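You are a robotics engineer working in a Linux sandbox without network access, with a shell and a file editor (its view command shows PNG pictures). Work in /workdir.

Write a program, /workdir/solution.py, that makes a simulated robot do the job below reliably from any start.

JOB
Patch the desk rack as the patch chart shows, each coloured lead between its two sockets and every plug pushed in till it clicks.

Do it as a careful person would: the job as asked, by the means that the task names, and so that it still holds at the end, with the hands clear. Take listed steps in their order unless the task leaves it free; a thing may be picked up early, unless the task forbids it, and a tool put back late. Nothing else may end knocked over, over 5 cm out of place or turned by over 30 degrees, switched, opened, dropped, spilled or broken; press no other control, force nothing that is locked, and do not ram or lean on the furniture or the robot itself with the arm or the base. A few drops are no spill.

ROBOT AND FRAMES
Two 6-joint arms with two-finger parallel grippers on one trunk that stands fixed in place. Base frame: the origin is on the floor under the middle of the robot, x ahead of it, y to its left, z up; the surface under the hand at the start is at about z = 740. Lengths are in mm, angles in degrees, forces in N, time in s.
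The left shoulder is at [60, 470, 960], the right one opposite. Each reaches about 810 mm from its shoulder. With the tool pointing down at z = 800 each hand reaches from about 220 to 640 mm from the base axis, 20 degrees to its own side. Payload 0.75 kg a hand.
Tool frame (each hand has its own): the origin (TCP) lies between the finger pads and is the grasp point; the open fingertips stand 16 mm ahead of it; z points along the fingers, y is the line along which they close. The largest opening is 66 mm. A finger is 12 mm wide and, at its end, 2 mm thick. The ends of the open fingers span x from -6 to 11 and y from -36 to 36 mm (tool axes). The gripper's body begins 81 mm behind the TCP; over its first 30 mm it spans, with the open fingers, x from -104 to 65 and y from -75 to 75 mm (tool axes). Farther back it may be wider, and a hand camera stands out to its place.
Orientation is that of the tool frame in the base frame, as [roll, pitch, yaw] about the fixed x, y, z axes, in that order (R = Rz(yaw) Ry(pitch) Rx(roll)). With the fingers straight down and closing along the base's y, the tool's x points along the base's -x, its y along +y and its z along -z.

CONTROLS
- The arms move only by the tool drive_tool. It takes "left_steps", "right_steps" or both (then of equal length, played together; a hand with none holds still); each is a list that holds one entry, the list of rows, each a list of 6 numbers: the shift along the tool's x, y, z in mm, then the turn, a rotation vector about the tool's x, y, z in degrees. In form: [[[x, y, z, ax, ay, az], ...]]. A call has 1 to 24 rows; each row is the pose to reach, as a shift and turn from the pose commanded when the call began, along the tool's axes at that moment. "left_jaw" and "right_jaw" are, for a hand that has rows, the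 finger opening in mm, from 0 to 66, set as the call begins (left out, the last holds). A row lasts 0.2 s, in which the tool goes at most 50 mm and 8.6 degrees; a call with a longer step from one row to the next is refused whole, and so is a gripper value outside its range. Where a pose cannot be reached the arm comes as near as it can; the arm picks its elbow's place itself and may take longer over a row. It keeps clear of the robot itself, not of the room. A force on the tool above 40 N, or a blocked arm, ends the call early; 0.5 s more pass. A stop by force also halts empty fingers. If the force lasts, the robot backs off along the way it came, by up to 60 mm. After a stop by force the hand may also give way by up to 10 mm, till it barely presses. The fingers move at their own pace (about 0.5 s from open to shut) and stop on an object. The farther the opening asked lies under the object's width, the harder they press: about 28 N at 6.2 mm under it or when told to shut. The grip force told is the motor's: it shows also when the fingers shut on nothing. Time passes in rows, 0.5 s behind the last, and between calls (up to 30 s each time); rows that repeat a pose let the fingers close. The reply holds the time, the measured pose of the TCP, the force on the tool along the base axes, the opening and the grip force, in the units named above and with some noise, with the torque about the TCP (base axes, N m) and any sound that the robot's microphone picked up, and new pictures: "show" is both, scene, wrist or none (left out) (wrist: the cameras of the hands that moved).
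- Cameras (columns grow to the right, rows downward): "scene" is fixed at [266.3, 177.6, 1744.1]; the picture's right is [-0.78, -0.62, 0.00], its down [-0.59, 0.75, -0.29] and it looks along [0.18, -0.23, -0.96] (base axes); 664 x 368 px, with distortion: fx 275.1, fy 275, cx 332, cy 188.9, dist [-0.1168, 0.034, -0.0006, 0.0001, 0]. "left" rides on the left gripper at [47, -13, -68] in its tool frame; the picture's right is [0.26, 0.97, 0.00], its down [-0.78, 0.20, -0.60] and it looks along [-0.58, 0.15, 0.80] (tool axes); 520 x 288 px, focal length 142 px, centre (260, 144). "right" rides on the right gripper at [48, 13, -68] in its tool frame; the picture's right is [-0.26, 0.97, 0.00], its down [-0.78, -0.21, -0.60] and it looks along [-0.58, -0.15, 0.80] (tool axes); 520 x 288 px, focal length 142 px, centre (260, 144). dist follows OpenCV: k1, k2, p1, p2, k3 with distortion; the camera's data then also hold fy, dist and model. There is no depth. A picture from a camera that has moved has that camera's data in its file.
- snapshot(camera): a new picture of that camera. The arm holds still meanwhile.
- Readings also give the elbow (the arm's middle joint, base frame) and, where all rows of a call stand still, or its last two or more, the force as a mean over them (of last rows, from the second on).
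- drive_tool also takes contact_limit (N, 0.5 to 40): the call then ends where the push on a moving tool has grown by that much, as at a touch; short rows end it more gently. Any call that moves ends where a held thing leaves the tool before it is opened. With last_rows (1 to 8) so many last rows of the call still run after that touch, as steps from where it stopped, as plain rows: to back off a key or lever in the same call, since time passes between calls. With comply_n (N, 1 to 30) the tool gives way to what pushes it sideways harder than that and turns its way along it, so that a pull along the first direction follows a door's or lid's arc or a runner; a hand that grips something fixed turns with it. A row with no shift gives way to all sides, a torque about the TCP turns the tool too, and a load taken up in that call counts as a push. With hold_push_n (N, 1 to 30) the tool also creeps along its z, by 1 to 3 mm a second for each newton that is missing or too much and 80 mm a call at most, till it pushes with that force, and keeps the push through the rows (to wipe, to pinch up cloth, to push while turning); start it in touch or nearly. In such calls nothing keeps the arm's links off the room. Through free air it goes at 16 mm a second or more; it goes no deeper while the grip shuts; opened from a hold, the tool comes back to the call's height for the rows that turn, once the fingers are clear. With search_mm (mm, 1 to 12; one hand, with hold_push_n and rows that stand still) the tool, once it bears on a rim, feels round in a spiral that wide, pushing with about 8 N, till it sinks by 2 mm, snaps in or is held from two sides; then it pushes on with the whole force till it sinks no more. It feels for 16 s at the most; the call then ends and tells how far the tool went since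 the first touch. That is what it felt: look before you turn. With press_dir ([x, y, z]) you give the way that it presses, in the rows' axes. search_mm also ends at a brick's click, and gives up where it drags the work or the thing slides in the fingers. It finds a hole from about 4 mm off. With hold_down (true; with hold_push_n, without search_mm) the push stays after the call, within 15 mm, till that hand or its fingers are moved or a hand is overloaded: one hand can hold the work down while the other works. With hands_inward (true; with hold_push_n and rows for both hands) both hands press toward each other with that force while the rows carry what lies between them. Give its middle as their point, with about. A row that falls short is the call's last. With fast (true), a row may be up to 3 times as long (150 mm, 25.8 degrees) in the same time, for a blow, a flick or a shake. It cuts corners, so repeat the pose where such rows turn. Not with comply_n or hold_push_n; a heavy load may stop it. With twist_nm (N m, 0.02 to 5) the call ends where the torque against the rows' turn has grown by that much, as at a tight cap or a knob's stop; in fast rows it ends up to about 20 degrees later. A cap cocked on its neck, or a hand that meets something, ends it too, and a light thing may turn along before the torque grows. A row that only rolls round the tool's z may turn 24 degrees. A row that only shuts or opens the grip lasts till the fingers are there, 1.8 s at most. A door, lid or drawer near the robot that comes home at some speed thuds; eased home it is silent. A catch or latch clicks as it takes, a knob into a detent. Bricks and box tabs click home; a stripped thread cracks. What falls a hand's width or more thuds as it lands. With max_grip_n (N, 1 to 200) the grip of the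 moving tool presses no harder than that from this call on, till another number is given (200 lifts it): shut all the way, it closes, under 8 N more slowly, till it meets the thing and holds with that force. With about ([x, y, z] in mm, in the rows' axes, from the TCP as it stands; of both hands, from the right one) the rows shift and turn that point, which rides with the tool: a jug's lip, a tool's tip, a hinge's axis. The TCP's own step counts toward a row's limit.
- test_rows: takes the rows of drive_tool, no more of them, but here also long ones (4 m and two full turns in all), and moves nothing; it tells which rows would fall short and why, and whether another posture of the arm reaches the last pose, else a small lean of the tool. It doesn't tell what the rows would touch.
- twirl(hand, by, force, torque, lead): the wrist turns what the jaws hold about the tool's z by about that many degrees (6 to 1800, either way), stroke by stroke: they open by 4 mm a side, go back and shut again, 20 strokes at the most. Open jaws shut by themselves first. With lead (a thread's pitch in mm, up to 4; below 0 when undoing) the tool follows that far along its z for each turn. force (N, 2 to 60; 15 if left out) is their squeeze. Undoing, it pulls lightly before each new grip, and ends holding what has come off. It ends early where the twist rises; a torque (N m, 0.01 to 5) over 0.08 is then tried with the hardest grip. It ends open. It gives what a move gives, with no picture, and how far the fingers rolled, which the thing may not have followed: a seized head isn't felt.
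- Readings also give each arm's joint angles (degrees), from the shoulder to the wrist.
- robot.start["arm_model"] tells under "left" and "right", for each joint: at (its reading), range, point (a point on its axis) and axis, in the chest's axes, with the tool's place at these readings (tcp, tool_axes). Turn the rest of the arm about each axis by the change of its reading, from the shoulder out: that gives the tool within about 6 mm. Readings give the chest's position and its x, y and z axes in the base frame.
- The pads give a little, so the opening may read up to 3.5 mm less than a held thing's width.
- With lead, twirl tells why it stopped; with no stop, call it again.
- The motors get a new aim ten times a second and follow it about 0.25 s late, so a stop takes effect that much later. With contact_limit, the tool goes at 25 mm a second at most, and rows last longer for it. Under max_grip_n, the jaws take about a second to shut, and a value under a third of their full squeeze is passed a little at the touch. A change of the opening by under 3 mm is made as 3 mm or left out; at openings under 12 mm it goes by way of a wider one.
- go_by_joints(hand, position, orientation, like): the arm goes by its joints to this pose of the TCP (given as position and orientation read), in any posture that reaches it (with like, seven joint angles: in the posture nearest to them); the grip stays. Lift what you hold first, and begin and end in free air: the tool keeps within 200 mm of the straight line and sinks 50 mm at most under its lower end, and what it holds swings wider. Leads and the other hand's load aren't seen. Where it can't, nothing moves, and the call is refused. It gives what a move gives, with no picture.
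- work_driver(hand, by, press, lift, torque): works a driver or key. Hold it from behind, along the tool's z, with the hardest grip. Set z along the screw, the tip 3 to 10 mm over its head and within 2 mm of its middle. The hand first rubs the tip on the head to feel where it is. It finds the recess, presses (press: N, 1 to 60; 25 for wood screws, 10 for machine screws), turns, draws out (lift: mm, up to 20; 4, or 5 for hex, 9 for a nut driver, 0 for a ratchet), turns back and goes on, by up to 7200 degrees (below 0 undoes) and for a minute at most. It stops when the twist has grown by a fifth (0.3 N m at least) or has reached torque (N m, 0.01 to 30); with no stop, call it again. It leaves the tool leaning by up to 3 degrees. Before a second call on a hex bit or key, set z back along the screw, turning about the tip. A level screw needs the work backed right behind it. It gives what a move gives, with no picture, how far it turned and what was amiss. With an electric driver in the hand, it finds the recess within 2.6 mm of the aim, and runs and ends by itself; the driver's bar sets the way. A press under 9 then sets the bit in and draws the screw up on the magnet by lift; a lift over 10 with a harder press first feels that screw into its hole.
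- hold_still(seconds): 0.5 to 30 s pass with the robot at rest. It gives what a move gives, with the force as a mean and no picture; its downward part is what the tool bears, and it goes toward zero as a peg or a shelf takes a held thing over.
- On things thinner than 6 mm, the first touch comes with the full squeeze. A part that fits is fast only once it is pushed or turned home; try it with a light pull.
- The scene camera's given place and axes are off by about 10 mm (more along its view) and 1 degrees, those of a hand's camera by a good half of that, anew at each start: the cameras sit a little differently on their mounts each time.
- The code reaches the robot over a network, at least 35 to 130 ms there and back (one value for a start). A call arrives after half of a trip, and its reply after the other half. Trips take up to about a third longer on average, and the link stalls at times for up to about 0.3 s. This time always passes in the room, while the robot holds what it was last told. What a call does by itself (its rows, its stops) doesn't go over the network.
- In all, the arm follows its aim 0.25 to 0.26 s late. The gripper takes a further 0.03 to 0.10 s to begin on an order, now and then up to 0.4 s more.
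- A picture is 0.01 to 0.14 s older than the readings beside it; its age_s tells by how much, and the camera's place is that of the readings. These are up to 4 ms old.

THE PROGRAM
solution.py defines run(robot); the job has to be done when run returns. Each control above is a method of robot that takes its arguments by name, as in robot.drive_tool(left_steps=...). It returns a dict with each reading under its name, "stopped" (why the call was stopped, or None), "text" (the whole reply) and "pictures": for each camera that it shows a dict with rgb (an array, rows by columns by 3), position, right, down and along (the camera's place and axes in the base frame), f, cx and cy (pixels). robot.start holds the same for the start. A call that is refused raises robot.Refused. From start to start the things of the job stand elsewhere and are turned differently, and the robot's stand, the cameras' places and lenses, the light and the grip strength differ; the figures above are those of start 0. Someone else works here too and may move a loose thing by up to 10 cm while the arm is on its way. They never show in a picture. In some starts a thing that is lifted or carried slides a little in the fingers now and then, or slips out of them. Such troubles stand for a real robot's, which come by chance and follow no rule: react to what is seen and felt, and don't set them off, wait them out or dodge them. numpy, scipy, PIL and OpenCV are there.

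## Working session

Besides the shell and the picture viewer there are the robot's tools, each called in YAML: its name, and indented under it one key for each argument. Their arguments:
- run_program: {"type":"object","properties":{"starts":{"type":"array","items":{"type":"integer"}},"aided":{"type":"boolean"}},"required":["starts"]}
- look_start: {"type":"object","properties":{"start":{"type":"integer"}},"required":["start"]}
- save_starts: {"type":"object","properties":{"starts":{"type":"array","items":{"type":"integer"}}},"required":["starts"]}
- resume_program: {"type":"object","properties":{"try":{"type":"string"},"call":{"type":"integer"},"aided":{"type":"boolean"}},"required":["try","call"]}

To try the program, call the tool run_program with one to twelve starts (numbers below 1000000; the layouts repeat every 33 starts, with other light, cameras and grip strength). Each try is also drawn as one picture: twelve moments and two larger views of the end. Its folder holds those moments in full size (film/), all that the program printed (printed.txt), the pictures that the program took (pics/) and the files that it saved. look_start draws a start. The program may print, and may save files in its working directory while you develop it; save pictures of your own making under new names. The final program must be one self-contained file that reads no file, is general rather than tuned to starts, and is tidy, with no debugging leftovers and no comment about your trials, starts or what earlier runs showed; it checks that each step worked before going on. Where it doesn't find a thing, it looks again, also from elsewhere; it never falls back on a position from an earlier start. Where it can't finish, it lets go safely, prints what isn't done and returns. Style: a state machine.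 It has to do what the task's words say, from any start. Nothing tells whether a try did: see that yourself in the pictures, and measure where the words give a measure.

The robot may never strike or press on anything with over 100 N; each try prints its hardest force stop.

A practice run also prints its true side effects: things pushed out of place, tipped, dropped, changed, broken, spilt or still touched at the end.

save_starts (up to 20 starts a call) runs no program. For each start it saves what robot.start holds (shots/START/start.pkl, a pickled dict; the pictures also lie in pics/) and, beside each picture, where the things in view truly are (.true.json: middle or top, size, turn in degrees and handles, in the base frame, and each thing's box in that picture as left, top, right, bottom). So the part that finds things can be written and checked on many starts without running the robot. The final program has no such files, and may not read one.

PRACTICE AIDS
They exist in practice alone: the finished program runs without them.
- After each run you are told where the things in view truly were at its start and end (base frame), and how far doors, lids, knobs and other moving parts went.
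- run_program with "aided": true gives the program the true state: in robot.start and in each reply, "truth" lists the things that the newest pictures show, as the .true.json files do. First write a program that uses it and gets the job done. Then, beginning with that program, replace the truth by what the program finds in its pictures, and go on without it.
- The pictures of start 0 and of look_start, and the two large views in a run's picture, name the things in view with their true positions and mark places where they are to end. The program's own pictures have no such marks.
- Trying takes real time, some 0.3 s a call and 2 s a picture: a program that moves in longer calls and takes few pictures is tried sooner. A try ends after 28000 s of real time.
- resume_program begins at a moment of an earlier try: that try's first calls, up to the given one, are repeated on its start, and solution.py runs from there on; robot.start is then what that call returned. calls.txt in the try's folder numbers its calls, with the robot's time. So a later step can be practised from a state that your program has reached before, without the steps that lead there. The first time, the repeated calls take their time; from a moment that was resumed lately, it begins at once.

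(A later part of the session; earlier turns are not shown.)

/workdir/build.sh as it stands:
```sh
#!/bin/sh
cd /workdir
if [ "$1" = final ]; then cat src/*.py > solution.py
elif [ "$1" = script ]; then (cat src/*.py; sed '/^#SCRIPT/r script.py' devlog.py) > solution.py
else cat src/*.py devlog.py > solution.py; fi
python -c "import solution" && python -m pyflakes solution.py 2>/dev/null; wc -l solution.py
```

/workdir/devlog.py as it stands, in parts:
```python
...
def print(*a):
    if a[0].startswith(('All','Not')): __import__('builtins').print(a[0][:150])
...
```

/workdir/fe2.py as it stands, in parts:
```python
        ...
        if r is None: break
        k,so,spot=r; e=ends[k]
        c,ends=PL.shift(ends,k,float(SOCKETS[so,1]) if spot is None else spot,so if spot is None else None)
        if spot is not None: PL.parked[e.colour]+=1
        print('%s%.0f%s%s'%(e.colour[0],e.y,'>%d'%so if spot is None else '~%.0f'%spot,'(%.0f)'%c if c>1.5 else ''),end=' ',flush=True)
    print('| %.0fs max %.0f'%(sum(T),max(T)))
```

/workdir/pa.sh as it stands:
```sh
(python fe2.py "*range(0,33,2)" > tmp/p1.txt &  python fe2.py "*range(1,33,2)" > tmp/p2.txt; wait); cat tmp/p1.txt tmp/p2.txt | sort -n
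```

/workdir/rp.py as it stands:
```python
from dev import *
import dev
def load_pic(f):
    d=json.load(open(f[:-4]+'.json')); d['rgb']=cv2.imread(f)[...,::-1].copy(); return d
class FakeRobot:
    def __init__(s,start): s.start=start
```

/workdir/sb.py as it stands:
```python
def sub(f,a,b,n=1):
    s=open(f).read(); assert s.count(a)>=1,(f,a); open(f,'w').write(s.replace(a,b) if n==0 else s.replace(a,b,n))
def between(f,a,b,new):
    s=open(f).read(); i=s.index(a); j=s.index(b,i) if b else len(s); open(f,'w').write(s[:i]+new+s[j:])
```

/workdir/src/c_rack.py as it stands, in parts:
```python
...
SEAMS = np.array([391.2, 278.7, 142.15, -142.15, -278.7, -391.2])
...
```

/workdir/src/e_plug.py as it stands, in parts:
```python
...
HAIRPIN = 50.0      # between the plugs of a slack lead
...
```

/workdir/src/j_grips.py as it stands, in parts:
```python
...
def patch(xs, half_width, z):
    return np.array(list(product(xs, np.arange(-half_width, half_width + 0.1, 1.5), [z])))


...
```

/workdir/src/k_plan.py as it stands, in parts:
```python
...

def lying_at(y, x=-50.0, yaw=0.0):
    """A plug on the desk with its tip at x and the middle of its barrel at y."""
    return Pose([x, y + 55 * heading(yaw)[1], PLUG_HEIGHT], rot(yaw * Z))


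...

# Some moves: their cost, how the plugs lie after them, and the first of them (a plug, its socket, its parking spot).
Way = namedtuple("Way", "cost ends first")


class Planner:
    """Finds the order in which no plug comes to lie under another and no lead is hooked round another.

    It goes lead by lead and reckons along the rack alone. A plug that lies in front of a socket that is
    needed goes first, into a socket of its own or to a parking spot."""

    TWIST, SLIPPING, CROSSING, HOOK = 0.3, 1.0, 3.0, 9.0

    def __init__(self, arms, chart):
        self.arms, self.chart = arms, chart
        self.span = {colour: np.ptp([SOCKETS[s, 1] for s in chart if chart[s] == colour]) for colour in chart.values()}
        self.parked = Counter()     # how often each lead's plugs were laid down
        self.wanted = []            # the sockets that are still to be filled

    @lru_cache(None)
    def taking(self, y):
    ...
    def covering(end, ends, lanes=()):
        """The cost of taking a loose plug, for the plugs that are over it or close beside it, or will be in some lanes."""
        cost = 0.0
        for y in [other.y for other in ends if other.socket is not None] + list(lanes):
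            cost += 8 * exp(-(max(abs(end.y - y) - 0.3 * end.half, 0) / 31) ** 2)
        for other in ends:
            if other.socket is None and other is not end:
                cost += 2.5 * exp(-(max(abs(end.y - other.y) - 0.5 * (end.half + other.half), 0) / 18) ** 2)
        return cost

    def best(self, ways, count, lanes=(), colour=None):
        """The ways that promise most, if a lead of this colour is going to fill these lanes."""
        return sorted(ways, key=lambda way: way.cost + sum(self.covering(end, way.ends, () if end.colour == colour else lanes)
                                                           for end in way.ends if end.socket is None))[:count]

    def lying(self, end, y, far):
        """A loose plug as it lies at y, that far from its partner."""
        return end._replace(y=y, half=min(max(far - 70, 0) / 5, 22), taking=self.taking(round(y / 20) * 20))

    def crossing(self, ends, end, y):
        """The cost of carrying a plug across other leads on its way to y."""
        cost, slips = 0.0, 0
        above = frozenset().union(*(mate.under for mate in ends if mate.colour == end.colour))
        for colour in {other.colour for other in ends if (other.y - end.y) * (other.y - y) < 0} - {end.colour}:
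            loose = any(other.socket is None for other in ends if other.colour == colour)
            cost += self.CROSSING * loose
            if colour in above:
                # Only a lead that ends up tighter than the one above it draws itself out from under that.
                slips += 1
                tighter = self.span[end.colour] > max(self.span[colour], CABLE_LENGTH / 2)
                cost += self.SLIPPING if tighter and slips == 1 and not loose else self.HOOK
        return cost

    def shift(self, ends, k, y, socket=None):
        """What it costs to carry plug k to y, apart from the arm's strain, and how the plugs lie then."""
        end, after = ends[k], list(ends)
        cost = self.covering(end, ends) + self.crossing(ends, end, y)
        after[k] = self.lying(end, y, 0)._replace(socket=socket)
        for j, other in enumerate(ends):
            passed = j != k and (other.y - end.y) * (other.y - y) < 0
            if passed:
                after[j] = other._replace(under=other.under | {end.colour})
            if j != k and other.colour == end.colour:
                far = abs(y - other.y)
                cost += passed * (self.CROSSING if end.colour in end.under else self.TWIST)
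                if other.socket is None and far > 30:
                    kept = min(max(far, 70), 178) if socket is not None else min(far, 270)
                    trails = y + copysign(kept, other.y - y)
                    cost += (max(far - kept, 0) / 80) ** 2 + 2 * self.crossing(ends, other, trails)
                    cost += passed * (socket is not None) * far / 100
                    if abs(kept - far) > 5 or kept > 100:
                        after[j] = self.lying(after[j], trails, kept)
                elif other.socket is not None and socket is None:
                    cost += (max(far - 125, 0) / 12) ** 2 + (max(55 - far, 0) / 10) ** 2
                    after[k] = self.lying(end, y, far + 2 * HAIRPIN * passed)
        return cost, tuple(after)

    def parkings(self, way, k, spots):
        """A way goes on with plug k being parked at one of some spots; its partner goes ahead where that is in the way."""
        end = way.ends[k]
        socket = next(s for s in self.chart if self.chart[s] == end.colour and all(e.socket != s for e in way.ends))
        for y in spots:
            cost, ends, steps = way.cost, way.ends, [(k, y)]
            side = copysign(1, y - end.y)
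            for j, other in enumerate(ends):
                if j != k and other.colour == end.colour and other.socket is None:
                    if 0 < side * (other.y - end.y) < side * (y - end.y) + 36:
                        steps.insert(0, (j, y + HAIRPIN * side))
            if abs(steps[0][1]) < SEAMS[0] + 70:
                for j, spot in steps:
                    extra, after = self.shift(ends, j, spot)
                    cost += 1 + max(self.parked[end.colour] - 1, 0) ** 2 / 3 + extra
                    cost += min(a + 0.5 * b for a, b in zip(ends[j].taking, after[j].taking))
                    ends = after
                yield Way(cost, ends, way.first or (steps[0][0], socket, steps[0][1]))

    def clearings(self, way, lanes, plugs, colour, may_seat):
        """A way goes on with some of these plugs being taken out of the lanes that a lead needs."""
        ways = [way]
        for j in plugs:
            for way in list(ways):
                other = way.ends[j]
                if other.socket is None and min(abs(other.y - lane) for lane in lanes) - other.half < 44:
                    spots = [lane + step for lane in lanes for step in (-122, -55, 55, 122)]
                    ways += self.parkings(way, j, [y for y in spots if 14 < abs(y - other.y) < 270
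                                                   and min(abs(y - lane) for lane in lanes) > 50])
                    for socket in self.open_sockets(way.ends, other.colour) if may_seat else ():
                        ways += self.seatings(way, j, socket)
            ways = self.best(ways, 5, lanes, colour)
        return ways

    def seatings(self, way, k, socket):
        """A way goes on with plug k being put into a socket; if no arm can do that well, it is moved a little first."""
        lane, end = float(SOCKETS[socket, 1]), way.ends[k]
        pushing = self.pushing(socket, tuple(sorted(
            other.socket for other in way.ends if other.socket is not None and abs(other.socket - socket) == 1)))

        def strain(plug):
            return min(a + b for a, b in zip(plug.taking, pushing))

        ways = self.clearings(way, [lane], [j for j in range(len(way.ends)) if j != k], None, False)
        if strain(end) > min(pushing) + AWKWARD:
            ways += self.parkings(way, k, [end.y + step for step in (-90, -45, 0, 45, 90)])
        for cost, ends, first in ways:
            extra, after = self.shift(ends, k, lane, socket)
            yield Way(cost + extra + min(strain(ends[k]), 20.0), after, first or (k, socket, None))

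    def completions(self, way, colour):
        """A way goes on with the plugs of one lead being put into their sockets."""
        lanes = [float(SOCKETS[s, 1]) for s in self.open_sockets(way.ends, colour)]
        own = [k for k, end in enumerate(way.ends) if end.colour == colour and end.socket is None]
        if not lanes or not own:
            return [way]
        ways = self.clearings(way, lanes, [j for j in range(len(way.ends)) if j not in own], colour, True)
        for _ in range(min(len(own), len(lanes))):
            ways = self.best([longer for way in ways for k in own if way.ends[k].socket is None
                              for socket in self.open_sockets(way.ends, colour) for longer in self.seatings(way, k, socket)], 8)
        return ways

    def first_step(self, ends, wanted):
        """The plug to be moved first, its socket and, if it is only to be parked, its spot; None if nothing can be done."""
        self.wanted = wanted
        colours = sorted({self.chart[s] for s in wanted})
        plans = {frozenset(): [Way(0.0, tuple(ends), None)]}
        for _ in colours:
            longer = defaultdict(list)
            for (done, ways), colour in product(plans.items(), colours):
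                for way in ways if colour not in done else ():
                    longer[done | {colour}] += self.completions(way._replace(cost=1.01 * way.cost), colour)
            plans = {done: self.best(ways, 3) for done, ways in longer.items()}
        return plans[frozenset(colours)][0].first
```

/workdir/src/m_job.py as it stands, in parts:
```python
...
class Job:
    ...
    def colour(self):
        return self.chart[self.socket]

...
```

```bash
cd /workdir && python - <<'E'
from sb import *
f='src/k_plan.py'
sub(f,'''# Some moves: their cost, how the plugs lie after them, and the first of them (a plug, its socket, its parking spot).
Way = namedtuple("Way", "cost ends first")
''','''# Moves (each a plug, its socket and its parking spot), their cost, how the plugs lie after them, and the leads they patch.
Way = namedtuple("Way", "moves cost ends leads")
''')
sub(f,'TWIST, SLIPPING, CROSSING, HOOK = 0.3, 1.0, 3.0, 9.0','TWIST, SLIPPING, PARKING, CROSSING, HOOK = 0.3, 1.0, 2.0, 3.0, 9.0')
sub(f,'''        self.wanted = []            # the sockets that are still to be filled
''','''        self.wanted = []            # the sockets that are still to be filled
        self.lead = None            # the one that is being worked on
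''')
sub(f,'''            cost, ends, steps = way.cost, way.ends, [(k, y)]''','''            cost, ends, steps = way.cost, way.ends, [(k, socket, y)]''')
sub(f,'steps.insert(0, (j, y + HAIRPIN * side))','steps.insert(0, (j, socket, y + HAIRPIN * side))')
between(f,'            if abs(steps[0][1]) <','    def clearings','''            if abs(steps[0][2]) < SEAMS[0] + 70:
                for j, _, spot in steps:
                    extra, after = self.shift(ends, j, spot)
                    cost += self.PARKING + max(self.parked[end.colour] - 2, 0) ** 2 / 2 + abs(spot - ends[j].y) / 300 + extra
                    cost += min(a + 0.5 * b for a, b in zip(ends[j].taking, after[j].taking))
                    cost += sum(3 * exp(-((other.y - spot) / 45) ** 2) for other in after
                                if other.socket is None and other.colour != end.colour)
                    ends = after
                yield Way(way.moves + steps, cost, ends, way.leads)

''')
sub(f,'''        for cost, ends, first in ways:
            extra, after = self.shift(ends, k, lane, socket)
            yield Way(cost + extra + min(strain(ends[k]), 20.0), after, first or (k, socket, None))
''','''        for moves, cost, ends, leads in ways:
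            extra, after = self.shift(ends, k, lane, socket)
            yield Way(moves + [(k, socket, None)], cost + extra + min(strain(ends[k]), 20.0), after, leads)
''')
sub(f,'''        if not lanes or not own:
            return [way]
''','''        if not lanes or not own:
            return [way]
        way = way._replace(cost=way.cost + 0.6 * (not way.leads and colour != self.lead), leads=way.leads + [colour])
''')
sub(f,'Way(0.0, tuple(ends), None)','Way([], 0.0, tuple(ends), [])')
sub(f,'way._replace(cost=1.01 * way.cost), colour)','way, colour)')
sub(f,'''        return plans[frozenset(colours)][0].first
''','''        self.plan = plans[frozenset(colours)][0]
        if not self.plan.moves:
            return None
        self.lead = self.plan.leads[0]
        return self.plan.moves[0]
''')
sub(f,'(max(far - kept, 0) / 80) ** 2','(max(far - kept, 0) / 70) ** 2')
sub('fe2.py',"        k,so,spot=r; e=ends[k]\n","        k,so,spot=r; e=ends[k]\n        if len(sys.argv)>2: print('\\n   %.1f'%PL.plan.cost,' '.join('%s%d%s'%(ends[k].colour[0],k,'>%d'%so if sp is None else '~%.0f'%sp) for k,so,sp in PL.plan.moves),end=' || ')\n")
E
timeout 550 sh pa.sh
```

```text
0 w10>6 b-193>9 b-106>5(3) g-323~-365 g-271>11 w-70>10 y273~416 y225~366 r163>1 r132>2 y366>3 y354>4(2) g-380>7 | 12s max 4
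1 w22>6 b-84>9 w74~-72 b-106>5(3) g-320~-365 g-273>11 w-72>10 y278~416 y228~366 r173>1 r132>2 g-380>7 y366>3 y354>4(2) | 15s max 4
2 b-159>5(4) b-128>9 y325~416 y271~366 r183>1 r134>2 g-316~-432 g-265>11 w-51>6 w-96>10 y366>3 y354>4(2) g-432>7 | 11s max 5
3 y295~416 y257~366 r200>1 r150>2 w82~105 w31>6 b-142>9 b-93>5(3) g-301>11 g-240>7 w105>10(2) y366>3 y354>4(2) | 11s max 4
4 w20>6 b-143>9 b-95>5(3) g-295>11 g-244>7 w73>10(6) y302~416 y262~366 r180>1 r132>2 y366>3 y354>4(2) | 11s max 4
5 w30>6 b-113>5(3) b-128>9 g-286>11 g-234>7 w81>10(4) y280~416 y228~366 r193>1 r137>2 y366>3 y354>4(2) | 12s max 4
6 b-169>9 b-106>5(3) y307~416 y263~366 r137>1 r132>2 g-285~-365 g-233>11 w-24>10(3) w-66>6 y366>3 y354>4(2) g-380>7 | 10s max 4
7 y305~432 y256~366 r144>2 r92>1 b-154~-121 b-206>9 b-106>5(3) w2>6 w-70>10 g-336~-365 g-285>11(2) g-380>7 y366>3(2) y354>4(2) | 18s max 6
8 w11>6 g-207>11 y293~416 y245~366 r174>1 r132>2 b-125>9 w70~105 b-77>5(3) g-240>7 w105>10(2) y366>3 y354>4(2) | 15s max 5
9 y294~416 y249~366 r122>2 r77>1 y366>3 y354>4(2) w38>6 b-135>9 b-81>5(3) g-282>11 g-240>7 w-20>10(10) | 14s max 5
10 y308~432 y257~366 r126>2 r66>1 w2>6 b-161>9 b-109>5(3) g-261~-365 g-214>11(3) w-70>10 y366>3(2) y354>4(2) g-380>7 | 12s max 5
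11 y352~416 y303~366 r125>2 r73>1 w7>6 b-135>5(6) g-271~-365 g-218>11 b-128>9 w-70>10 g-380>7 y366>3 y354>4(2) | 12s max 4
12 r258>1 r208>2 w116~155 w64~105 b-66>5 g-203>11 g-151>7 b-20>9(3) w105>6 w155~110 w110>10 y343>3(3) y354>4(2) | 11s max 5
13 w17>6 b-157>9 b-103>5(3) y338~416 y287~366 r170>1 r132>2 g-287>11 g-239>7 w69>10(7) y366>3 y354>4(2) | 11s max 4
14 b-74>5(3) b-119>9 y339~416 y290~366 r167>1 r132>2 g-276~-365 g-225>11 w-18>10(3) w-66>6 y366>3 y354>4(2) g-380>7 | 10s max 4
15 y314~432 y266~366 r119>2 r70>1 b-163>9 b-246>5(3) w-1>6 g-339~-365 g-287>11 w-70>10 g-380>7 y366>3(2) y354>4(2) | 15s max 5
16 w-2~-55 w47>6 b-136>9 b-96>5(4) y306~416 y253~366 r189>1 r144>2 w-70>10 g-308>11 g-380>7 y366>3 y354>4(2) | 15s max 5
17 y290~432 y238~366 r128>2 r78>1 w-13>6 b-178>9 b-106>5(3) g-310~-365 g-259>11 w-70>10 y366>3(2) y354>4(2) g-380>7 | 15s max 5
18 y282~416 y236~366 r157>1 r132>2 w80~155 b-131>9 w29~105 b-79>5 g-323>11 g-240>7 w105>6 w155~65 w65>10(7) y366>3 y354>4(2) | 16s max 5
19 y284~416 y238~366 r180>1 r136>2 b-147~-121 b-179>9 b-106>5(3) g-264>11 w-10>6 g-212~-366(2) w-70>10 y366>3 y354>4(2) g-366>7 | 17s max 5
20 w8>6 b-151>9 b-103>5(3) g-291~-365 g-241>11 w-70>10 y321~416 y274~366 r151>1 r132>2 y366>3 y354>4(2) g-380>7 | 14s max 5
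21 w4>6 b-142>9 b-111>5(3) y282~416 y231~366 r144>1 r132>2 g-267~-365 g-215>11(2) w-70>10 y366>3 y354>4(2) g-380>7 | 14s max 5
22 y288~416 y243~366 r161>1 r132>2 b-173>9 b-106>5(3) g-309~-365 g-263>11 w-17>6 w-69>10 y366>3 y354>4(2) g-380>7 | 14s max 5
23 y338~416 y286~366 r193>1 r141>2 w-18~-55 w31>6 b-177>9 b-106>5(3) w-70>10 g-301>11 g-380>7 y366>3 y354>4(2) | 12s max 4
24 b-36>5 g-228>11 b-89>9 g-240>7 w130>6 w78>10(7) y298>3(3) y349>4(3) r260>1 r209>2(3) | 12s max 5
25 w2~-55 w54>6 b-160~-121 b-216>9 b-106>5(3) g-311~-365 g-269>11 w-70>10 y299~416 y253~366 r176>1 r136>2 g-380>7 y366>3 y354>4(2) | 20s max 5
26 y311~416 w-13~-55 w39>6 b-156>9 b-106>5(3) y260~366 r126>1 r132>2 g-265~-365 g-220>11(2) w-70>10 y366>3 y354>4(2) g-380>7 | 15s max 5
27 b-140>9 y328~416 b-91>5(3) g-332~-365 g-282>11 w-21>10(3) w-66>6 y279~366 r130>1 r132>2 y366>3 y354>4(2) g-380>7 | 16s max 6
28 w-7~-55 w44>6 b-182>9 b-106>5(3) y280~416 y234~366 r166>1 r132>2 g-299~-365 g-250>11 w-70>10 y366>3 y354>4(2) g-380>7 | 15s max 5
29 y313~432 y262~366 r121>2 r70>1 y366>3(2) y354>4(2) w-23~-55 w25>6 b-169>9 b-106>5(3) g-306~-365 g-258>11 w-70>10 g-380>7 | 13s max 5
30 w-10~-55 w41>6 b-143>9 b-91>5(4) y262~416 y210~366 r133>1 r132>2 g-310~-432 g-261>11 w-70>10 y366>3 y354>4(2) g-432>7 | 17s max 5
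31 y294~416 y242~366 r164>1 r132>2 b-150>9 b-107>5(3) g-292~-365 g-244>11 w-6>6 w-70>10 y366>3 y354>4(2) g-380>7 | 15s max 5
32 w-13~-55 w29>6 b-150~-121 b-197>9 b-106>5(3) g-304~-365 g-252>11 w-70>10 y264~416 y215~366 r182>1 r142>2 g-380>7 y366>3 y354>4(2) | 21s max 5
```

```bash
cd /workdir && python - <<'E'
from sb import *
f='src/k_plan.py'
sub(f,'TWIST, SLIPPING, PARKING, CROSSING, HOOK = 0.3, 1.0, 2.0, 3.0, 9.0','SLIPPING, TWIST, PARKING, TANGLE, HOOK = 0.5, 0.8, 1.2, 6.0, 20.0')
sub(f,'cost += 8 * exp(-(max(abs(end.y - y) - 0.3 * end.half, 0) / 31) ** 2)','cost += 25 * exp(-(max(abs(end.y - y) - 0.2 * end.half, 0) / 24) ** 2)')
sub(f,'cost += 2.5 * exp(-(max(abs(end.y - other.y)','cost += 3 * exp(-(max(abs(end.y - other.y)')
sub(f,'''            loose = any(other.socket is None for other in ends if other.colour == colour)
            cost += self.CROSSING * loose
''','''            loose = sum(other.socket is None for other in ends if other.colour == colour)
            cost += (0.0, self.TWIST, self.TANGLE)[loose]
''')
sub(f,'(self.CROSSING if end.colour in end.under else self.TWIST)','(self.TANGLE if end.colour in end.under else self.TWIST)')
sub(f,'''                    cost += (max(far - kept, 0) / 70) ** 2 + 2 * self.crossing(ends, other, trails)
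''','''                    drawn = max(far - kept, 0) / 60
                    cost += drawn ** 2 + min(drawn, 0.5) * self.covering(other, ends)
                    cost += self.HOOK * any((third.y - other.y) * (third.y - trails) < 0 for third in ends if third is not end)
''')
sub(f,'cost += sum(3 * exp(-((other.y - spot) / 45) ** 2)','cost += sum(4 * exp(-((other.y - spot) / 42) ** 2)')
E
timeout 550 sh pa.sh
```

```text
0 y273~432 y225~366 r163>1 r132>2 w10>6 b-193>9 b-106>5 y366>3(2) y354>4(2) w-70~-105 g-323>11 g-240>7 w-105>10 | 12s max 4
1 w22>6 b-84>9 w74~-72 b-106>5 y278~415 y228~366 r173>1 r132>2 y366>3 y354>4(2) w-72~-105 g-320>11 g-240>7 w-105>10 | 12s max 4
2 b-159>5(8) b-128>9 y325~415 y271~365 r183>1 r134>2 y365>3 y354>4(2) w-51>6 g-316>11 g-240>7 w-96>10 | 10s max 4
3 y295~432 y257~366 r200>1 r150>2 w82~105 w31>6 b-142>9 b-93>5 g-301>11 g-240>7 w105>10 y366>3(2) y354>4(2) | 11s max 3
4 w20~-55 w73>6 b-143>9 b-95>5(2) y302~415 y262~365 r180>1 r132>2 y365>3 y354>4(2) w-70~-105 g-295>11 g-244>7 w-105>10 | 12s max 4
5 w30~-55 w81>6 b-157>9 b-106>5 y280~415 y228~366 r193>1 r137>2 y366>3 y354>4(2) g-286>11 w-70~-105 g-234>7 w-105>10 | 15s max 4
6 y307~415 y263~365 r137>1 r132>2 y365>3 y354>4(2) w-24~-55 w27>6 b-169>9 b-106>5 w-70~-105 g-285>11 g-233>7 w-105>10 | 12s max 4
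7 y305~432 y256~366 r144>1 r132>2 b-154~-121 b-206>9 b-106>5(6) w2>6 y366>3(2) y354>4(2) w-70~-105 g-285~-255 g-336>11 g-240>7 w-105>10 | 16s max 5
8 y293~432 y245~366 r174>1 r132>2 y366>3(2) y354>4(2) w11~-55 w62>6(3) g-207>11 b-125>9 b-77>5(4) w-70~-105 g-240>7 w-105>10 | 12s max 4
9 y294~432 y249~365 r122>1 r132>2 y365>3(2) y354>4(2) w-20~-55 w38>6 b-135>9 b-81>5(3) w-70~-105 g-282>11 g-240>7 w-105>10 | 13s max 4
10 y308~416 y257~366 r126>2 r66>1 y366>3 y354>4(2) w2>6 g-261~-365 g-214>11 b-161>9 b-109>5 w-70>10 g-380>7 | 12s max 4
11 y352~415 y303~366 r125>2 r73>1 w7>6 b-153>9(3) b-106>5 w-70~-105 g-271>11 g-218>7(2) w-105>10 y366>3 y354>4(2) | 12s max 4
12 r258>1 r208>2 w116~155 w64~105 b-14>5 b-66~5 g-203>11 g-151>7 b5>9 w105>6 w155~110 w110>10 y343>3(5) y354>4(2) | 11s max 4
13 y338~415 y287~365 r170>1 r132>2 w17~-55 w69>6 y365>3 y354>4(2) b-157>9 b-103>5 w-70~-105 g-287>11 g-239>7 w-105>10 | 12s max 4
14 w-18~-55 w34>6 b-74>5(4) b-119>9 y339~415 y290~365 r167>1 r132>2 y365>3 y354>4(2) g-276>11 w-70~-105 g-225>7 w-105>10 | 13s max 4
15 y314~416 y266~366 r119>2 r70>1 y366>3 y354>4(2) b-163>9 b-246>5(7) g-339~-365 g-287>11 w-1>6 w-70>10 g-380>7 | 13s max 4
16 w-2~-55 w47>6 b-136>9 b-96>5(2) w-70>10 g-308>11 g-380>7 y306~415 y253~365 r189>1 r144>2 y365>3 y354>4(2) | 11s max 4
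17 r128~155 y290~432 y238~366 r155>2 r78>1 w-13>6 b-178>9 b-106>5 w-70~-105 g-310>11 g-240>7 w-105>10 y366>3(2) y354>4(2) | 13s max 4
18 y282~432 y236~366 r157>1 r132>2 w29~-5 w80~45 y366>3(2) y354>4(2) w-5~-55 w45>6 b-131>9 b-79>5(3) w-70~-105 g-323>11 g-240>7 w-105>10 | 11s max 3
19 y284~432 y238~366 r180>1 r136>2 g-212>11 b-147~-121 b-179>9 b-106>5(6) w-10>6 w-70~-105 g-240>7 y366>3(2) y354>4(2) w-105>10 | 13s max 4
20 y321~415 y274~365 r151>1 r132>2 y365>3 y354>4(2) w8>6 b-151>9 b-103>5 g-291>11 w-70~-105 g-241>7 w-105>10 | 11s max 3
21 y282~432 y231~366 r144>1 r132>2 w4>6 g-215>11 b-142>9 b-111>5 y366>3(2) y354>4(2) w-70~-105 g-240>7 w-105>10 | 11s max 4
22 y288~432 y243~366 r161>1 r132>2 b-173>9 b-106>5(6) w-17>6 w-69~-105 g-309>11 g-240>7 w-105>10 y366>3(2) y354>4(2) | 11s max 3
23 y338~415 y286~366 r193>1 r141>2 w-18~-55 w31>6 b-177>9 b-106>5 y366>3 y354>4(2) w-70>10 g-301>11 g-380>7 | 9s max 3
24 y349~415 y298~366 r260>1 r209>2 w130~155 w78~105 b-36>5 g-228>11 b-89>9 w105~-22 w-22~-122 w148>6 y366>3 y354>4(2) g-240>7 w-122>10 | 15s max 4
25 w2~-55 w54>6 b-160~-121 b-216>9 b-106>5 y299~432 y253~366 r176>1 r136>2 y366>3(2) y354>4(2) w-70~-105 g-311>11 g-240>7 w-105>10 | 13s max 3
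26 r126~155 y311~432 y260~365 r155>1 r132>2 y365>3(2) y354>4(2) w-13~-55 w39>6 b-156>9 b-106>5 w-70~-105 g-265>11 g-220>7(2) w-105>10 | 13s max 3
27 y328~415 y279~365 r130>1 r132>2 y365>3 y354>4(2) w-21~-55 w29>6 b-140>9 b-91>5(2) g-332~-365 g-282>11 w-70>10 g-380>7 | 11s max 3
28 y280~432 y234~366 r166>1 r132>2 w-7~-55 w44>6 b-182>9 b-106>5 w-70~-105 g-299>11 g-240>7 w-105>10 y366>3(2) y354>4(2) | 10s max 3
29 y313~416 y262~366 r121>2 r70>1 y366>3 y354>4(2) w-23~-55 w25>6 b-169>9 b-106>5 w-70~-105 g-306>11 g-240>7 w-105>10 | 10s max 3
30 y262~416 y210~366 r133>1 r132>2 y366>3 y354>4(2) w-10~-55 w41>6 b-143>9 b-91>5(2) w-70~-105 g-310>11 g-240>7 w-105>10 | 10s max 3
31 y294~432 y242~366 r164>1 r132>2 b-150>9 b-107>5(6) w-6>6 g-292>11 w-70~-105 g-244>7 w-105>10 y366>3(2) y354>4(2) | 11s max 4
32 w-13~-55 w29>6 b-150~-121 b-197>9 b-106>5 y264~415 y215~366 r182>1 r142>2 w-70~-105 g-304>11 g-240>7 w-105>10 y366>3 y354>4(2) | 16s max 4
```

```bash
cd /workdir && python - <<'E'
from sb import *
f='src/k_plan.py'
sub(f,'def crossing(self, ends, end, y):','def crossing(self, ends, end, y, socket):')
sub(f,'(0.0, self.TWIST, self.TANGLE)[loose]','loose * (self.TWIST if socket is not None else self.TANGLE / 2)')
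sub(f,'self.crossing(ends, end, y)','self.crossing(ends, end, y, socket)')
E
python fe2.py 26 v | head -5 | cut -c1-200; python fe2.py 18 v | head -9| cut -c1-200; python fe2.py 12 v | head -9| cut -c1-200
```

```text
26 
   25.5 r0~155 r1~105 w7~-55 w6>6 b5>9 b4>5 w7~-105 g9>11 g8>7 w7>10 y2~432 y3~366 r0>1 r1>2 y3>3 y2>4 || r126~155 
   22.8 y2~432 y3~365 r0>1 r1>2 y3>3 y2>4 w7~-55 w6>6 b5>9 b4>5 w7~-105 g9>11 g8>7 w7>10 || y311~432 
   19.9 y3~365 r0>1 r1>2 y3>3 y2>4 w7~-55 w6>6 b5>9 b4>5 w7~-105 g9>11 g8>7 w7>10 || y260~365 
   17.6 r0>1 r1>2 y3>3 y2>4 w7~-55 w6>6 b5>9 b4>5 w7~-105 g9>11 g8>7 w7>10 || r155>1 
18 
   30.7 y2~432 y3~366 r0>1 r1>2 w7~-5 w6~45 y3>3 y2>4 w7~-55 w6>6 b5>9 b4>5 w7~-105 g9>11 g8>7 w7>10 || y282~432 
   27.6 y3~366 r0>1 r1>2 w7~-5 w6~45 y3>3 y2>4 w7~-55 w6>6 b5>9 b4>5 w7~-105 g9>11 g8>7 w7>10 || y236~366 
   25.4 r0>1 r1>2 w7~-5 w6~45 y3>3 y2>4 w7~-55 w6>6 b5>9 b4>5 w7~-105 g9>11 g8>7 w7>10 || r157>1 
   24.3 r1>2 w7~-5 w6~45 y3>3 y2>4 w7~-55 w6>6 b5>9 b4>5 w7~-105 g9>11 g8>7 w7>10 || r132>2 
   24.5 w7~-5 w6~45 y3>3 y2>4 w7~-55 w6>6 b5>9 b4>5 w7~-105 g9>11 g8>7 w7>10 || w29~-5 
   17.8 w6~105 b5>9 b4>5 w7~-122 w6>6 y3>3 y2>4 g9>11 g8>7 w7>10 || w80~105 
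   15.8 b5>9 b4>5 w7~-122 w6>6 y3>3 y2>4 g9>11 g8>7 w7>10 || b-131>9 
   15.6 b4>5 w7~-122 w6>6 y3>3 y2>4 g9>11 g8>7 w7>10 || b-79>5(2) 
12 
   23.8 r0>1 r1>2 w6~155 w7~105 g9~-281 g8~-231 b4>5 b5>9 g9>11 g8>7 w7>6 w6~110 w6>10 y3>3 y2>4 || r258>1 
   22.5 r1>2 w6~155 w7~105 g9~-281 g8~-231 b4>5 b5>9 g9>11 g8>7 w7>6 w6~110 w6>10 y3>3 y2>4 || r208>2 
   22.8 w6~155 w7~105 g9~-281 g8~-231 b4>5 b5>9 g9>11 g8>7 w7>6 w6~110 w6>10 y3>3 y2>4 || w116~155 
   19.6 w7~105 b4>5 b5~5 g9>11 g8>7 b5>9 w7>6 w6~110 w6>10 y3>3 y2>4 || w64~105 
   17.6 b4>5 b5~5 g9>11 g8>7 b5>9 w7>6 w6~110 w6>10 y3>3 y2>4 || b-14>5 
   17.4 b5~5 g9>11 g8>7 b5>9 w7>6 w6~110 w6>10 y3>3 y2>4 || b-66~5 
   14.7 g9>11 g8>7 b5>9 w7>6 w6~110 w6>10 y3>3 y2>4 || g-203>11 
   14.2 g8>7 b5>9 w7>6 w6~110 w6>10 y3>3 y2>4 || g-151>7 Traceback (most recent call last):
  File "/workdir/fe2.py", line 22, in <module>
    print('%s%.0f%s%s'%(e.colour[0],e.y,'>%d'%so if spot is None else '~%.0f'%spot,'(%.0f)'%c if c>1.5 else ''),end=' ',flush=True)
    ~~~~~^^^^^^^^^^^^^^^^^^^^^^^^^^^^^^^^^^^^^^^^^^^^^^^^^^^^^^^^^^^^^^^^^^^^^^^^^^^^^^^^^^^^^^^^^^^^^^^^^^^^^^^^^^^^^^^^^^^^^^^^^^
BrokenPipeError: [Errno 32] Broken pipe
Exception ignored on flushing sys.stdout:
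BrokenPipeError: [Errno 32] Broken pipe
Traceback (most recent call last):
  File "/workdir/fe2.py", line 22, in <module>
    print('%s%.0f%s%s'%(e.colour[0],e.y,'>%d'%so if spot is None else '~%.0f'%spot,'(%.0f)'%c if c>1.5 else ''),end=' ',flush=True)
    ~~~~~^^^^^^^^^^^^^^^^^^^^^^^^^^^^^^^^^^^^^^^^^^^^^^^^^^^^^^^^^^^^^^^^^^^^^^^^^^^^^^^^^^^^^^^^^^^^^^^^^^^^^^^^^^^^^^^^^^^^^^^^^^
BrokenPipeError: [Errno 32] Broken pipe
Exception ignored on flushing sys.stdout:
BrokenPipeError: [Errno 32] Broken pipe
Traceback (most recent call last):
  File "/workdir/fe2.py", line 22, in <module>
    print('%s%.0f%s%s'%(e.colour[0],e.y,'>%d'%so if spot is None else '~%.0f'%spot,'(%.0f)'%c if c>1.5 else ''),end=' ',flush=True)
    ~~~~~^^^^^^^^^^^^^^^^^^^^^^^^^^^^^^^^^^^^^^^^^^^^^^^^^^^^^^^^^^^^^^^^^^^^^^^^^^^^^^^^^^^^^^^^^^^^^^^^^^^^^^^^^^^^^^^^^^^^^^^^^^
BrokenPipeError: [Errno 32] Broken pipe
Exception ignored on flushing sys.stdout:
BrokenPipeError: [Errno 32] Broken pipe
```

```bash
cd /workdir && python - <<'E'
from sb import *
f='src/k_plan.py'
between(f,'    def best(self','    def lying','''    def best(self, ways, count, lanes=(), colour=None):
        """The ways that promise most, no two with a like outcome, if a lead of this colour is going to fill these lanes."""
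        def outlook(way):
            return way.cost + sum(self.covering(end, way.ends, () if end.colour == colour else lanes)
                                  for end in way.ends if end.socket is None)

        outcomes = {}
        for way in sorted(ways, key=outlook):
            outcomes.setdefault(frozenset((end.colour, round(end.y / 45 + 0.2)) for end in way.ends), way)
        return list(outcomes.values())[:count]

''')
sub(f,'self.best(ways, 3) for','self.best(ways, 4) for')
E
timeout 570 sh pa.sh
```

```text
0 w-35~-55 w10>6 b-193>9 b-106>5 y273~416 y225~366 r163>1 r132>2 w-70~-105 g-323>11 g-240>7 w-105>10 y366>3 y354>4(2) | 13s max 4
1 y278~416 y228~366 r173>1 r132>2 w22~-55 w74>6 y366>3 y354>4(2) b-84>5(3) b-128>9 w-70~-105 g-320>11 g-240>7 w-105>10 | 17s max 4
2 y325~415 y271~365 r183>1 r134>2 y365>3 y354>4(2) b-159>5(3) b-128>9 w-51>6 g-316>11 g-240>7 w-96>10 | 14s max 5
3 y295~432 y257~366 r200>1 r150>2 w82~105 w31>6 b-142>9 b-93>5 g-301>11 g-240>7 w105>10 y366>3(2) y354>4(2) | 14s max 4
4 y302~415 y262~365 r180>1 r132>2 w20~-55 w73>6 y365>3 y354>4(2) b-143>9 b-95>5(2) w-70~-105 g-295>11 g-244>7 w-105>10 | 17s max 5
5 w30~-55 w81>6 b-157>9 b-106>5 y280~416 y228~366 r193>1 r137>2 y366>3 y354>4(2) w-70~-105 g-286>11 g-234>7 w-105>10 | 14s max 4
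6 y307~415 y263~365 r137>1 r132>2 y365>3 y354>4(2) w-24~-55 w27>6 b-169>9 b-106>5 w-70~-105 g-285>11 g-233>7 w-105>10 | 12s max 4
7 y305~432 y256~366 r144>1 r132>2 b-154~-121 b-206>9 b-106>5(2) g-336~-365 g-285>11 w2>6 w-70>10 g-380>7 y366>3(2) y354>4(2) | 15s max 4
8 y293~432 y245~366 r174>1 r132>2 w62~172 w11~105 g-207>11 b-125>9 b-77>5 w105~-72 w172>6 y366>3(2) y354>4(2) w-72~-105 g-240>7 w-105>10 | 17s max 4
9 y294~432 y249~366 r122>1 r132>2 w38~105 b-135>9 b-81>5(2) w-20~-122 w105>6 y366>3(2) y354>4(2) g-282>11 g-240>7 w-122>10 | 15s max 5
10 y308~416 y257~366 r126>2 r66>1 y366>3 y354>4(2) w2>6 g-261~-365 g-214>11 b-161>9 b-109>5 w-70>10 g-380>7 | 10s max 4
11 y352~416 y303~366 r125>2 r73>1 w7>6 b-153>9(3) b-106>5 y366>3 y354>4(2) w-70~-105 g-271>11 g-218>7(2) w-105>10 | 12s max 4
12 r258>1 r208>2 w116~155 w64~105 b-14>5 b-66~5 g-203>11 g-151>7 b5>9 w105>6 w155~110 w110>10 y343>3(5) y354>4(2) | 11s max 5
13 y338~432 y287~366 r170>1 r132>2 w17~-55 w69>6 y366>3(2) y354>4(2) b-157>9 b-103>5 w-70~-105 g-287>11 g-239>7 w-105>10 | 12s max 4
14 y339~432 y290~366 r167>1 r132>2 w34~105 b-74>5(2) b-119>9 w-18~-122 w105>6 y366>3(2) y354>4(2) g-276>11 g-225>7 w-122>10 | 16s max 4
15 y314~416 y266~366 r119>2 r70>1 y366>3 y354>4(2) b-163>9 b-246>5(2) g-339~-365 g-287>11 w-1>6 w-70>10 g-380>7 | 13s max 4
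16 y306~432 y253~366 r189>1 r144>2 w-2~-55 y366>3(2) y354>4(2) b-136>9 w47~-5 b-96>5(2) w-5>6 w-70>10 g-308>11 g-380>7 | 14s max 4
17 y290~432 y238~366 r128>2 r78>1 b-178>9 b-106>5(2) w-13>6 w-70~-105 g-310>11 g-240>7 w-105>10 y366>3(2) y354>4(2) | 13s max 4
18 y282~416 y236~366 r157>1 r132>2 w29~-55 w80>6 y366>3 y354>4(2) b-79>5(3) b-128>9 w-70~-105 g-323>11 g-240>7 w-105>10 | 16s max 5
19 g-212>11 b-147~-121 b-179>9 b-106>5(2) y284~416 y238~366 r180>1 r136>2 w-10>6 w-70~-105 g-240>7 w-105>10 y366>3 y354>4(2) | 14s max 5
20 y321~415 y274~365 r151>1 r132>2 y365>3 y354>4(2) w8>6 b-151>9 b-103>5 w-70~-105 g-291>11 g-241>7 w-105>10 | 15s max 4
21 y282~416 y231~366 r144>1 r132>2 w4>6 g-267~-365 g-215>11 b-142>9 b-111>5 w-70>10 g-380>7 y366>3 y354>4(2) | 13s max 4
22 b-173>9 b-106>5(2) y288~416 y243~366 r161>1 r132>2 w-17>6 w-69~-105 g-309>11 g-240>7 w-105>10 y366>3 y354>4(2) | 8s max 3
23 y338~432 y286~366 r193>1 r141>2 w-18~-55 w31>6 b-177>9 b-106>5 w-70>10 g-301>11 g-380>7 y366>3(2) y354>4(2) | 11s max 4
24 y349~416 y298~366 r260>1 r209>2 b-89~-172 b-36~-122 w78>6 w130~54 y366>3 y354>4(2) w54~-54(2) g-228>11 b-172>9 b-106>5 w-54~-105 g-240>7 w-105>10 | 18s max 5
25 y299~432 y253~366 r176>1 r136>2 w2~-55 w54>6 b-160~-121 b-216>9 b-106>5 y366>3(2) y354>4(2) w-70~-105 g-311>11 g-240>7 w-105>10 | 14s max 4
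26 y311~432 y260~366 r126>1 r132>2 w-13~-55 w39>6 b-156>9 b-106>5 w-70~-105 g-265>11 g-220>7(2) w-105>10 y366>3(2) y354>4(2) | 13s max 4
27 y328~432 y279~366 r130>1 r132>2 b-140>9 w29~105 b-91>5(2) w-21~-122 w105>6 y366>3(2) y354>4(2) g-282~-255 g-332>11 g-240>7 w-122>10 | 17s max 5
28 y280~416 y234~366 r166>1 r132>2 w-7~-55 w44>6 b-182>9 b-106>5 w-70~-105 g-299>11 g-240>7 w-105>10 y366>3 y354>4(2) | 14s max 4
29 y313~416 y262~366 r121>2 r70>1 y366>3 y354>4(2) w-23~-55 w25>6 b-169>9 b-106>5 w-70~-105 g-306>11 g-240>7 w-105>10 | 14s max 4
30 y262~416 y210~366 r133>1 r132>2 w41~105 b-143>9 b-91>5(2) w-10~-122 w105>6 y366>3 y354>4(2) g-310>11 g-240>7 w-122>10 | 17s max 5
31 y294~432 y242~366 r164>1 r132>2 b-150>9 b-107>5(2) w-6>6 w-70~-105 g-292>11 g-244>7 w-105>10 y366>3(2) y354>4(2) | 12s max 4
32 w-13~-55 w29>6 b-150~-121 b-197>9 b-106>5 y264~416 y215~366 r182>1 r142>2 w-70~-105 g-304>11 g-240>7 w-105>10 y366>3 y354>4(2) | 19s max 5
```

```bash
cd /workdir && python - <<'E'
from sb import *
f='src/k_plan.py'
sub(f,'''        cost, slips = 0.0, 0
        above = frozenset().union(*(mate.under for mate in ends if mate.colour == end.colour))
''','''        lead = [mate for mate in ends if mate.colour == end.colour]
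        above = frozenset().union(*(mate.under for mate in lead))
        cost, may_slip = 0.0, socket is not None and any(mate.socket is not None for mate in lead)
''')
sub(f,'''                slips += 1
''','')
sub(f,'''                cost += self.SLIPPING if tighter and slips == 1 and not loose else self.HOOK
''','''                cost += self.SLIPPING if may_slip and tighter and not loose else self.HOOK
                may_slip = False
''')
E
python fe2.py "8,9,14,16,24,27,30,12"; ./build.sh
```

```text
8 y293~432 y245~366 r174>1 r132>2 w62~172 w11~105 g-207>11 b-125>9 b-77>5 w105~-72 w172>6 y366>3(2) y354>4(2) w-72~-105 g-240>7 w-105>10 | 17s max 4
9 y294~432 y249~366 r122>1 r132>2 w-20~-55 w38~-5 b-135>9 b-81>5(2) g-282~-365 g-249>11 w-5>6 w-70>10 g-380>7 y366>3(2) y354>4(2) | 16s max 4
14 b-74>9 w-18~-55 w34>6 b-106>5 y339~432 y290~366 r167>1 r132>2 y366>3(2) y354>4(2) w-70~-105 g-276>11 g-225>7 w-105>10 | 11s max 5
16 y306~432 y253~366 r189>1 r144>2 w-2~-55 y366>3(2) y354>4(2) b-136>9 w47~-5 b-96>5(2) w-5>6 w-70>10 g-308>11 g-380>7 | 13s max 3
24 y349~416 y298~366 r260>1 r209>2 b-89~-172 b-36~-122 w78>6 w130~54 y366>3 y354>4(2) w54~-54(2) g-228>11 b-172>9 b-106>5 w-54~-105 g-240>7 w-105>10 | 15s max 6
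27 y328~415 y279~365 r130>1 r132>2 y365>3 y354>4(2) b-140>9 w-21~-55 w29~-5 b-91>5(2) g-332~-365 g-282>11 w-5>6 w-70>10 g-380>7 | 14s max 4
30 y262~416 y210~366 r133>1 r132>2 w-10~-55 w41~-5 b-143>9 b-91>5(2) g-310~-432 g-261>11 w-5>6 w-70>10 g-432>7 y366>3 y354>4(2) | 15s max 4
12 r258>1 r208>2 w116~155 w64~105 b-14>5 b-66~5 g-203>11 g-151>7 b5>9 w105>6 w155~110 w110>10 y343>3(5) y354>4(2) | 10s max 4
2175 solution.py
```

```bash
cd /workdir && sed -i 's/min(max(far, 70), 178)/min(max(far, 60), 178)/' src/k_plan.py && python fe2.py "8,9,16,27" && ./build.sh
```

```text
8 y293~432 y245~366 r174>1 r132>2 w11~-55 w62>6 y366>3(2) y354>4(2) g-207>11 b-125>9 b-77>5(2) w-55~-105 g-250>7 w-105>10 | 13s max 3
9 y294~432 y249~366 r122>1 r132>2 w-20~-55 w38>6 b-135>9 b-81>5 y366>3(2) y354>4(2) w-55~-105 g-282>11 g-249>7 w-105>10 | 12s max 3
16 y306~415 y253~365 r189>1 r144>2 w-2~-55 y365>3 y354>4(2) w47>6 b-136>9 b-96>5 w-55>10 g-308>11 g-370>7 | 11s max 3
27 y328~415 y279~365 r130>1 r132>2 y365>3 y354>4(2) w-21~-55 w29>6 b-140>9 b-91>5 g-332~-365 g-282>11 w-55>10 g-365>7 | 14s max 4
2175 solution.py
```

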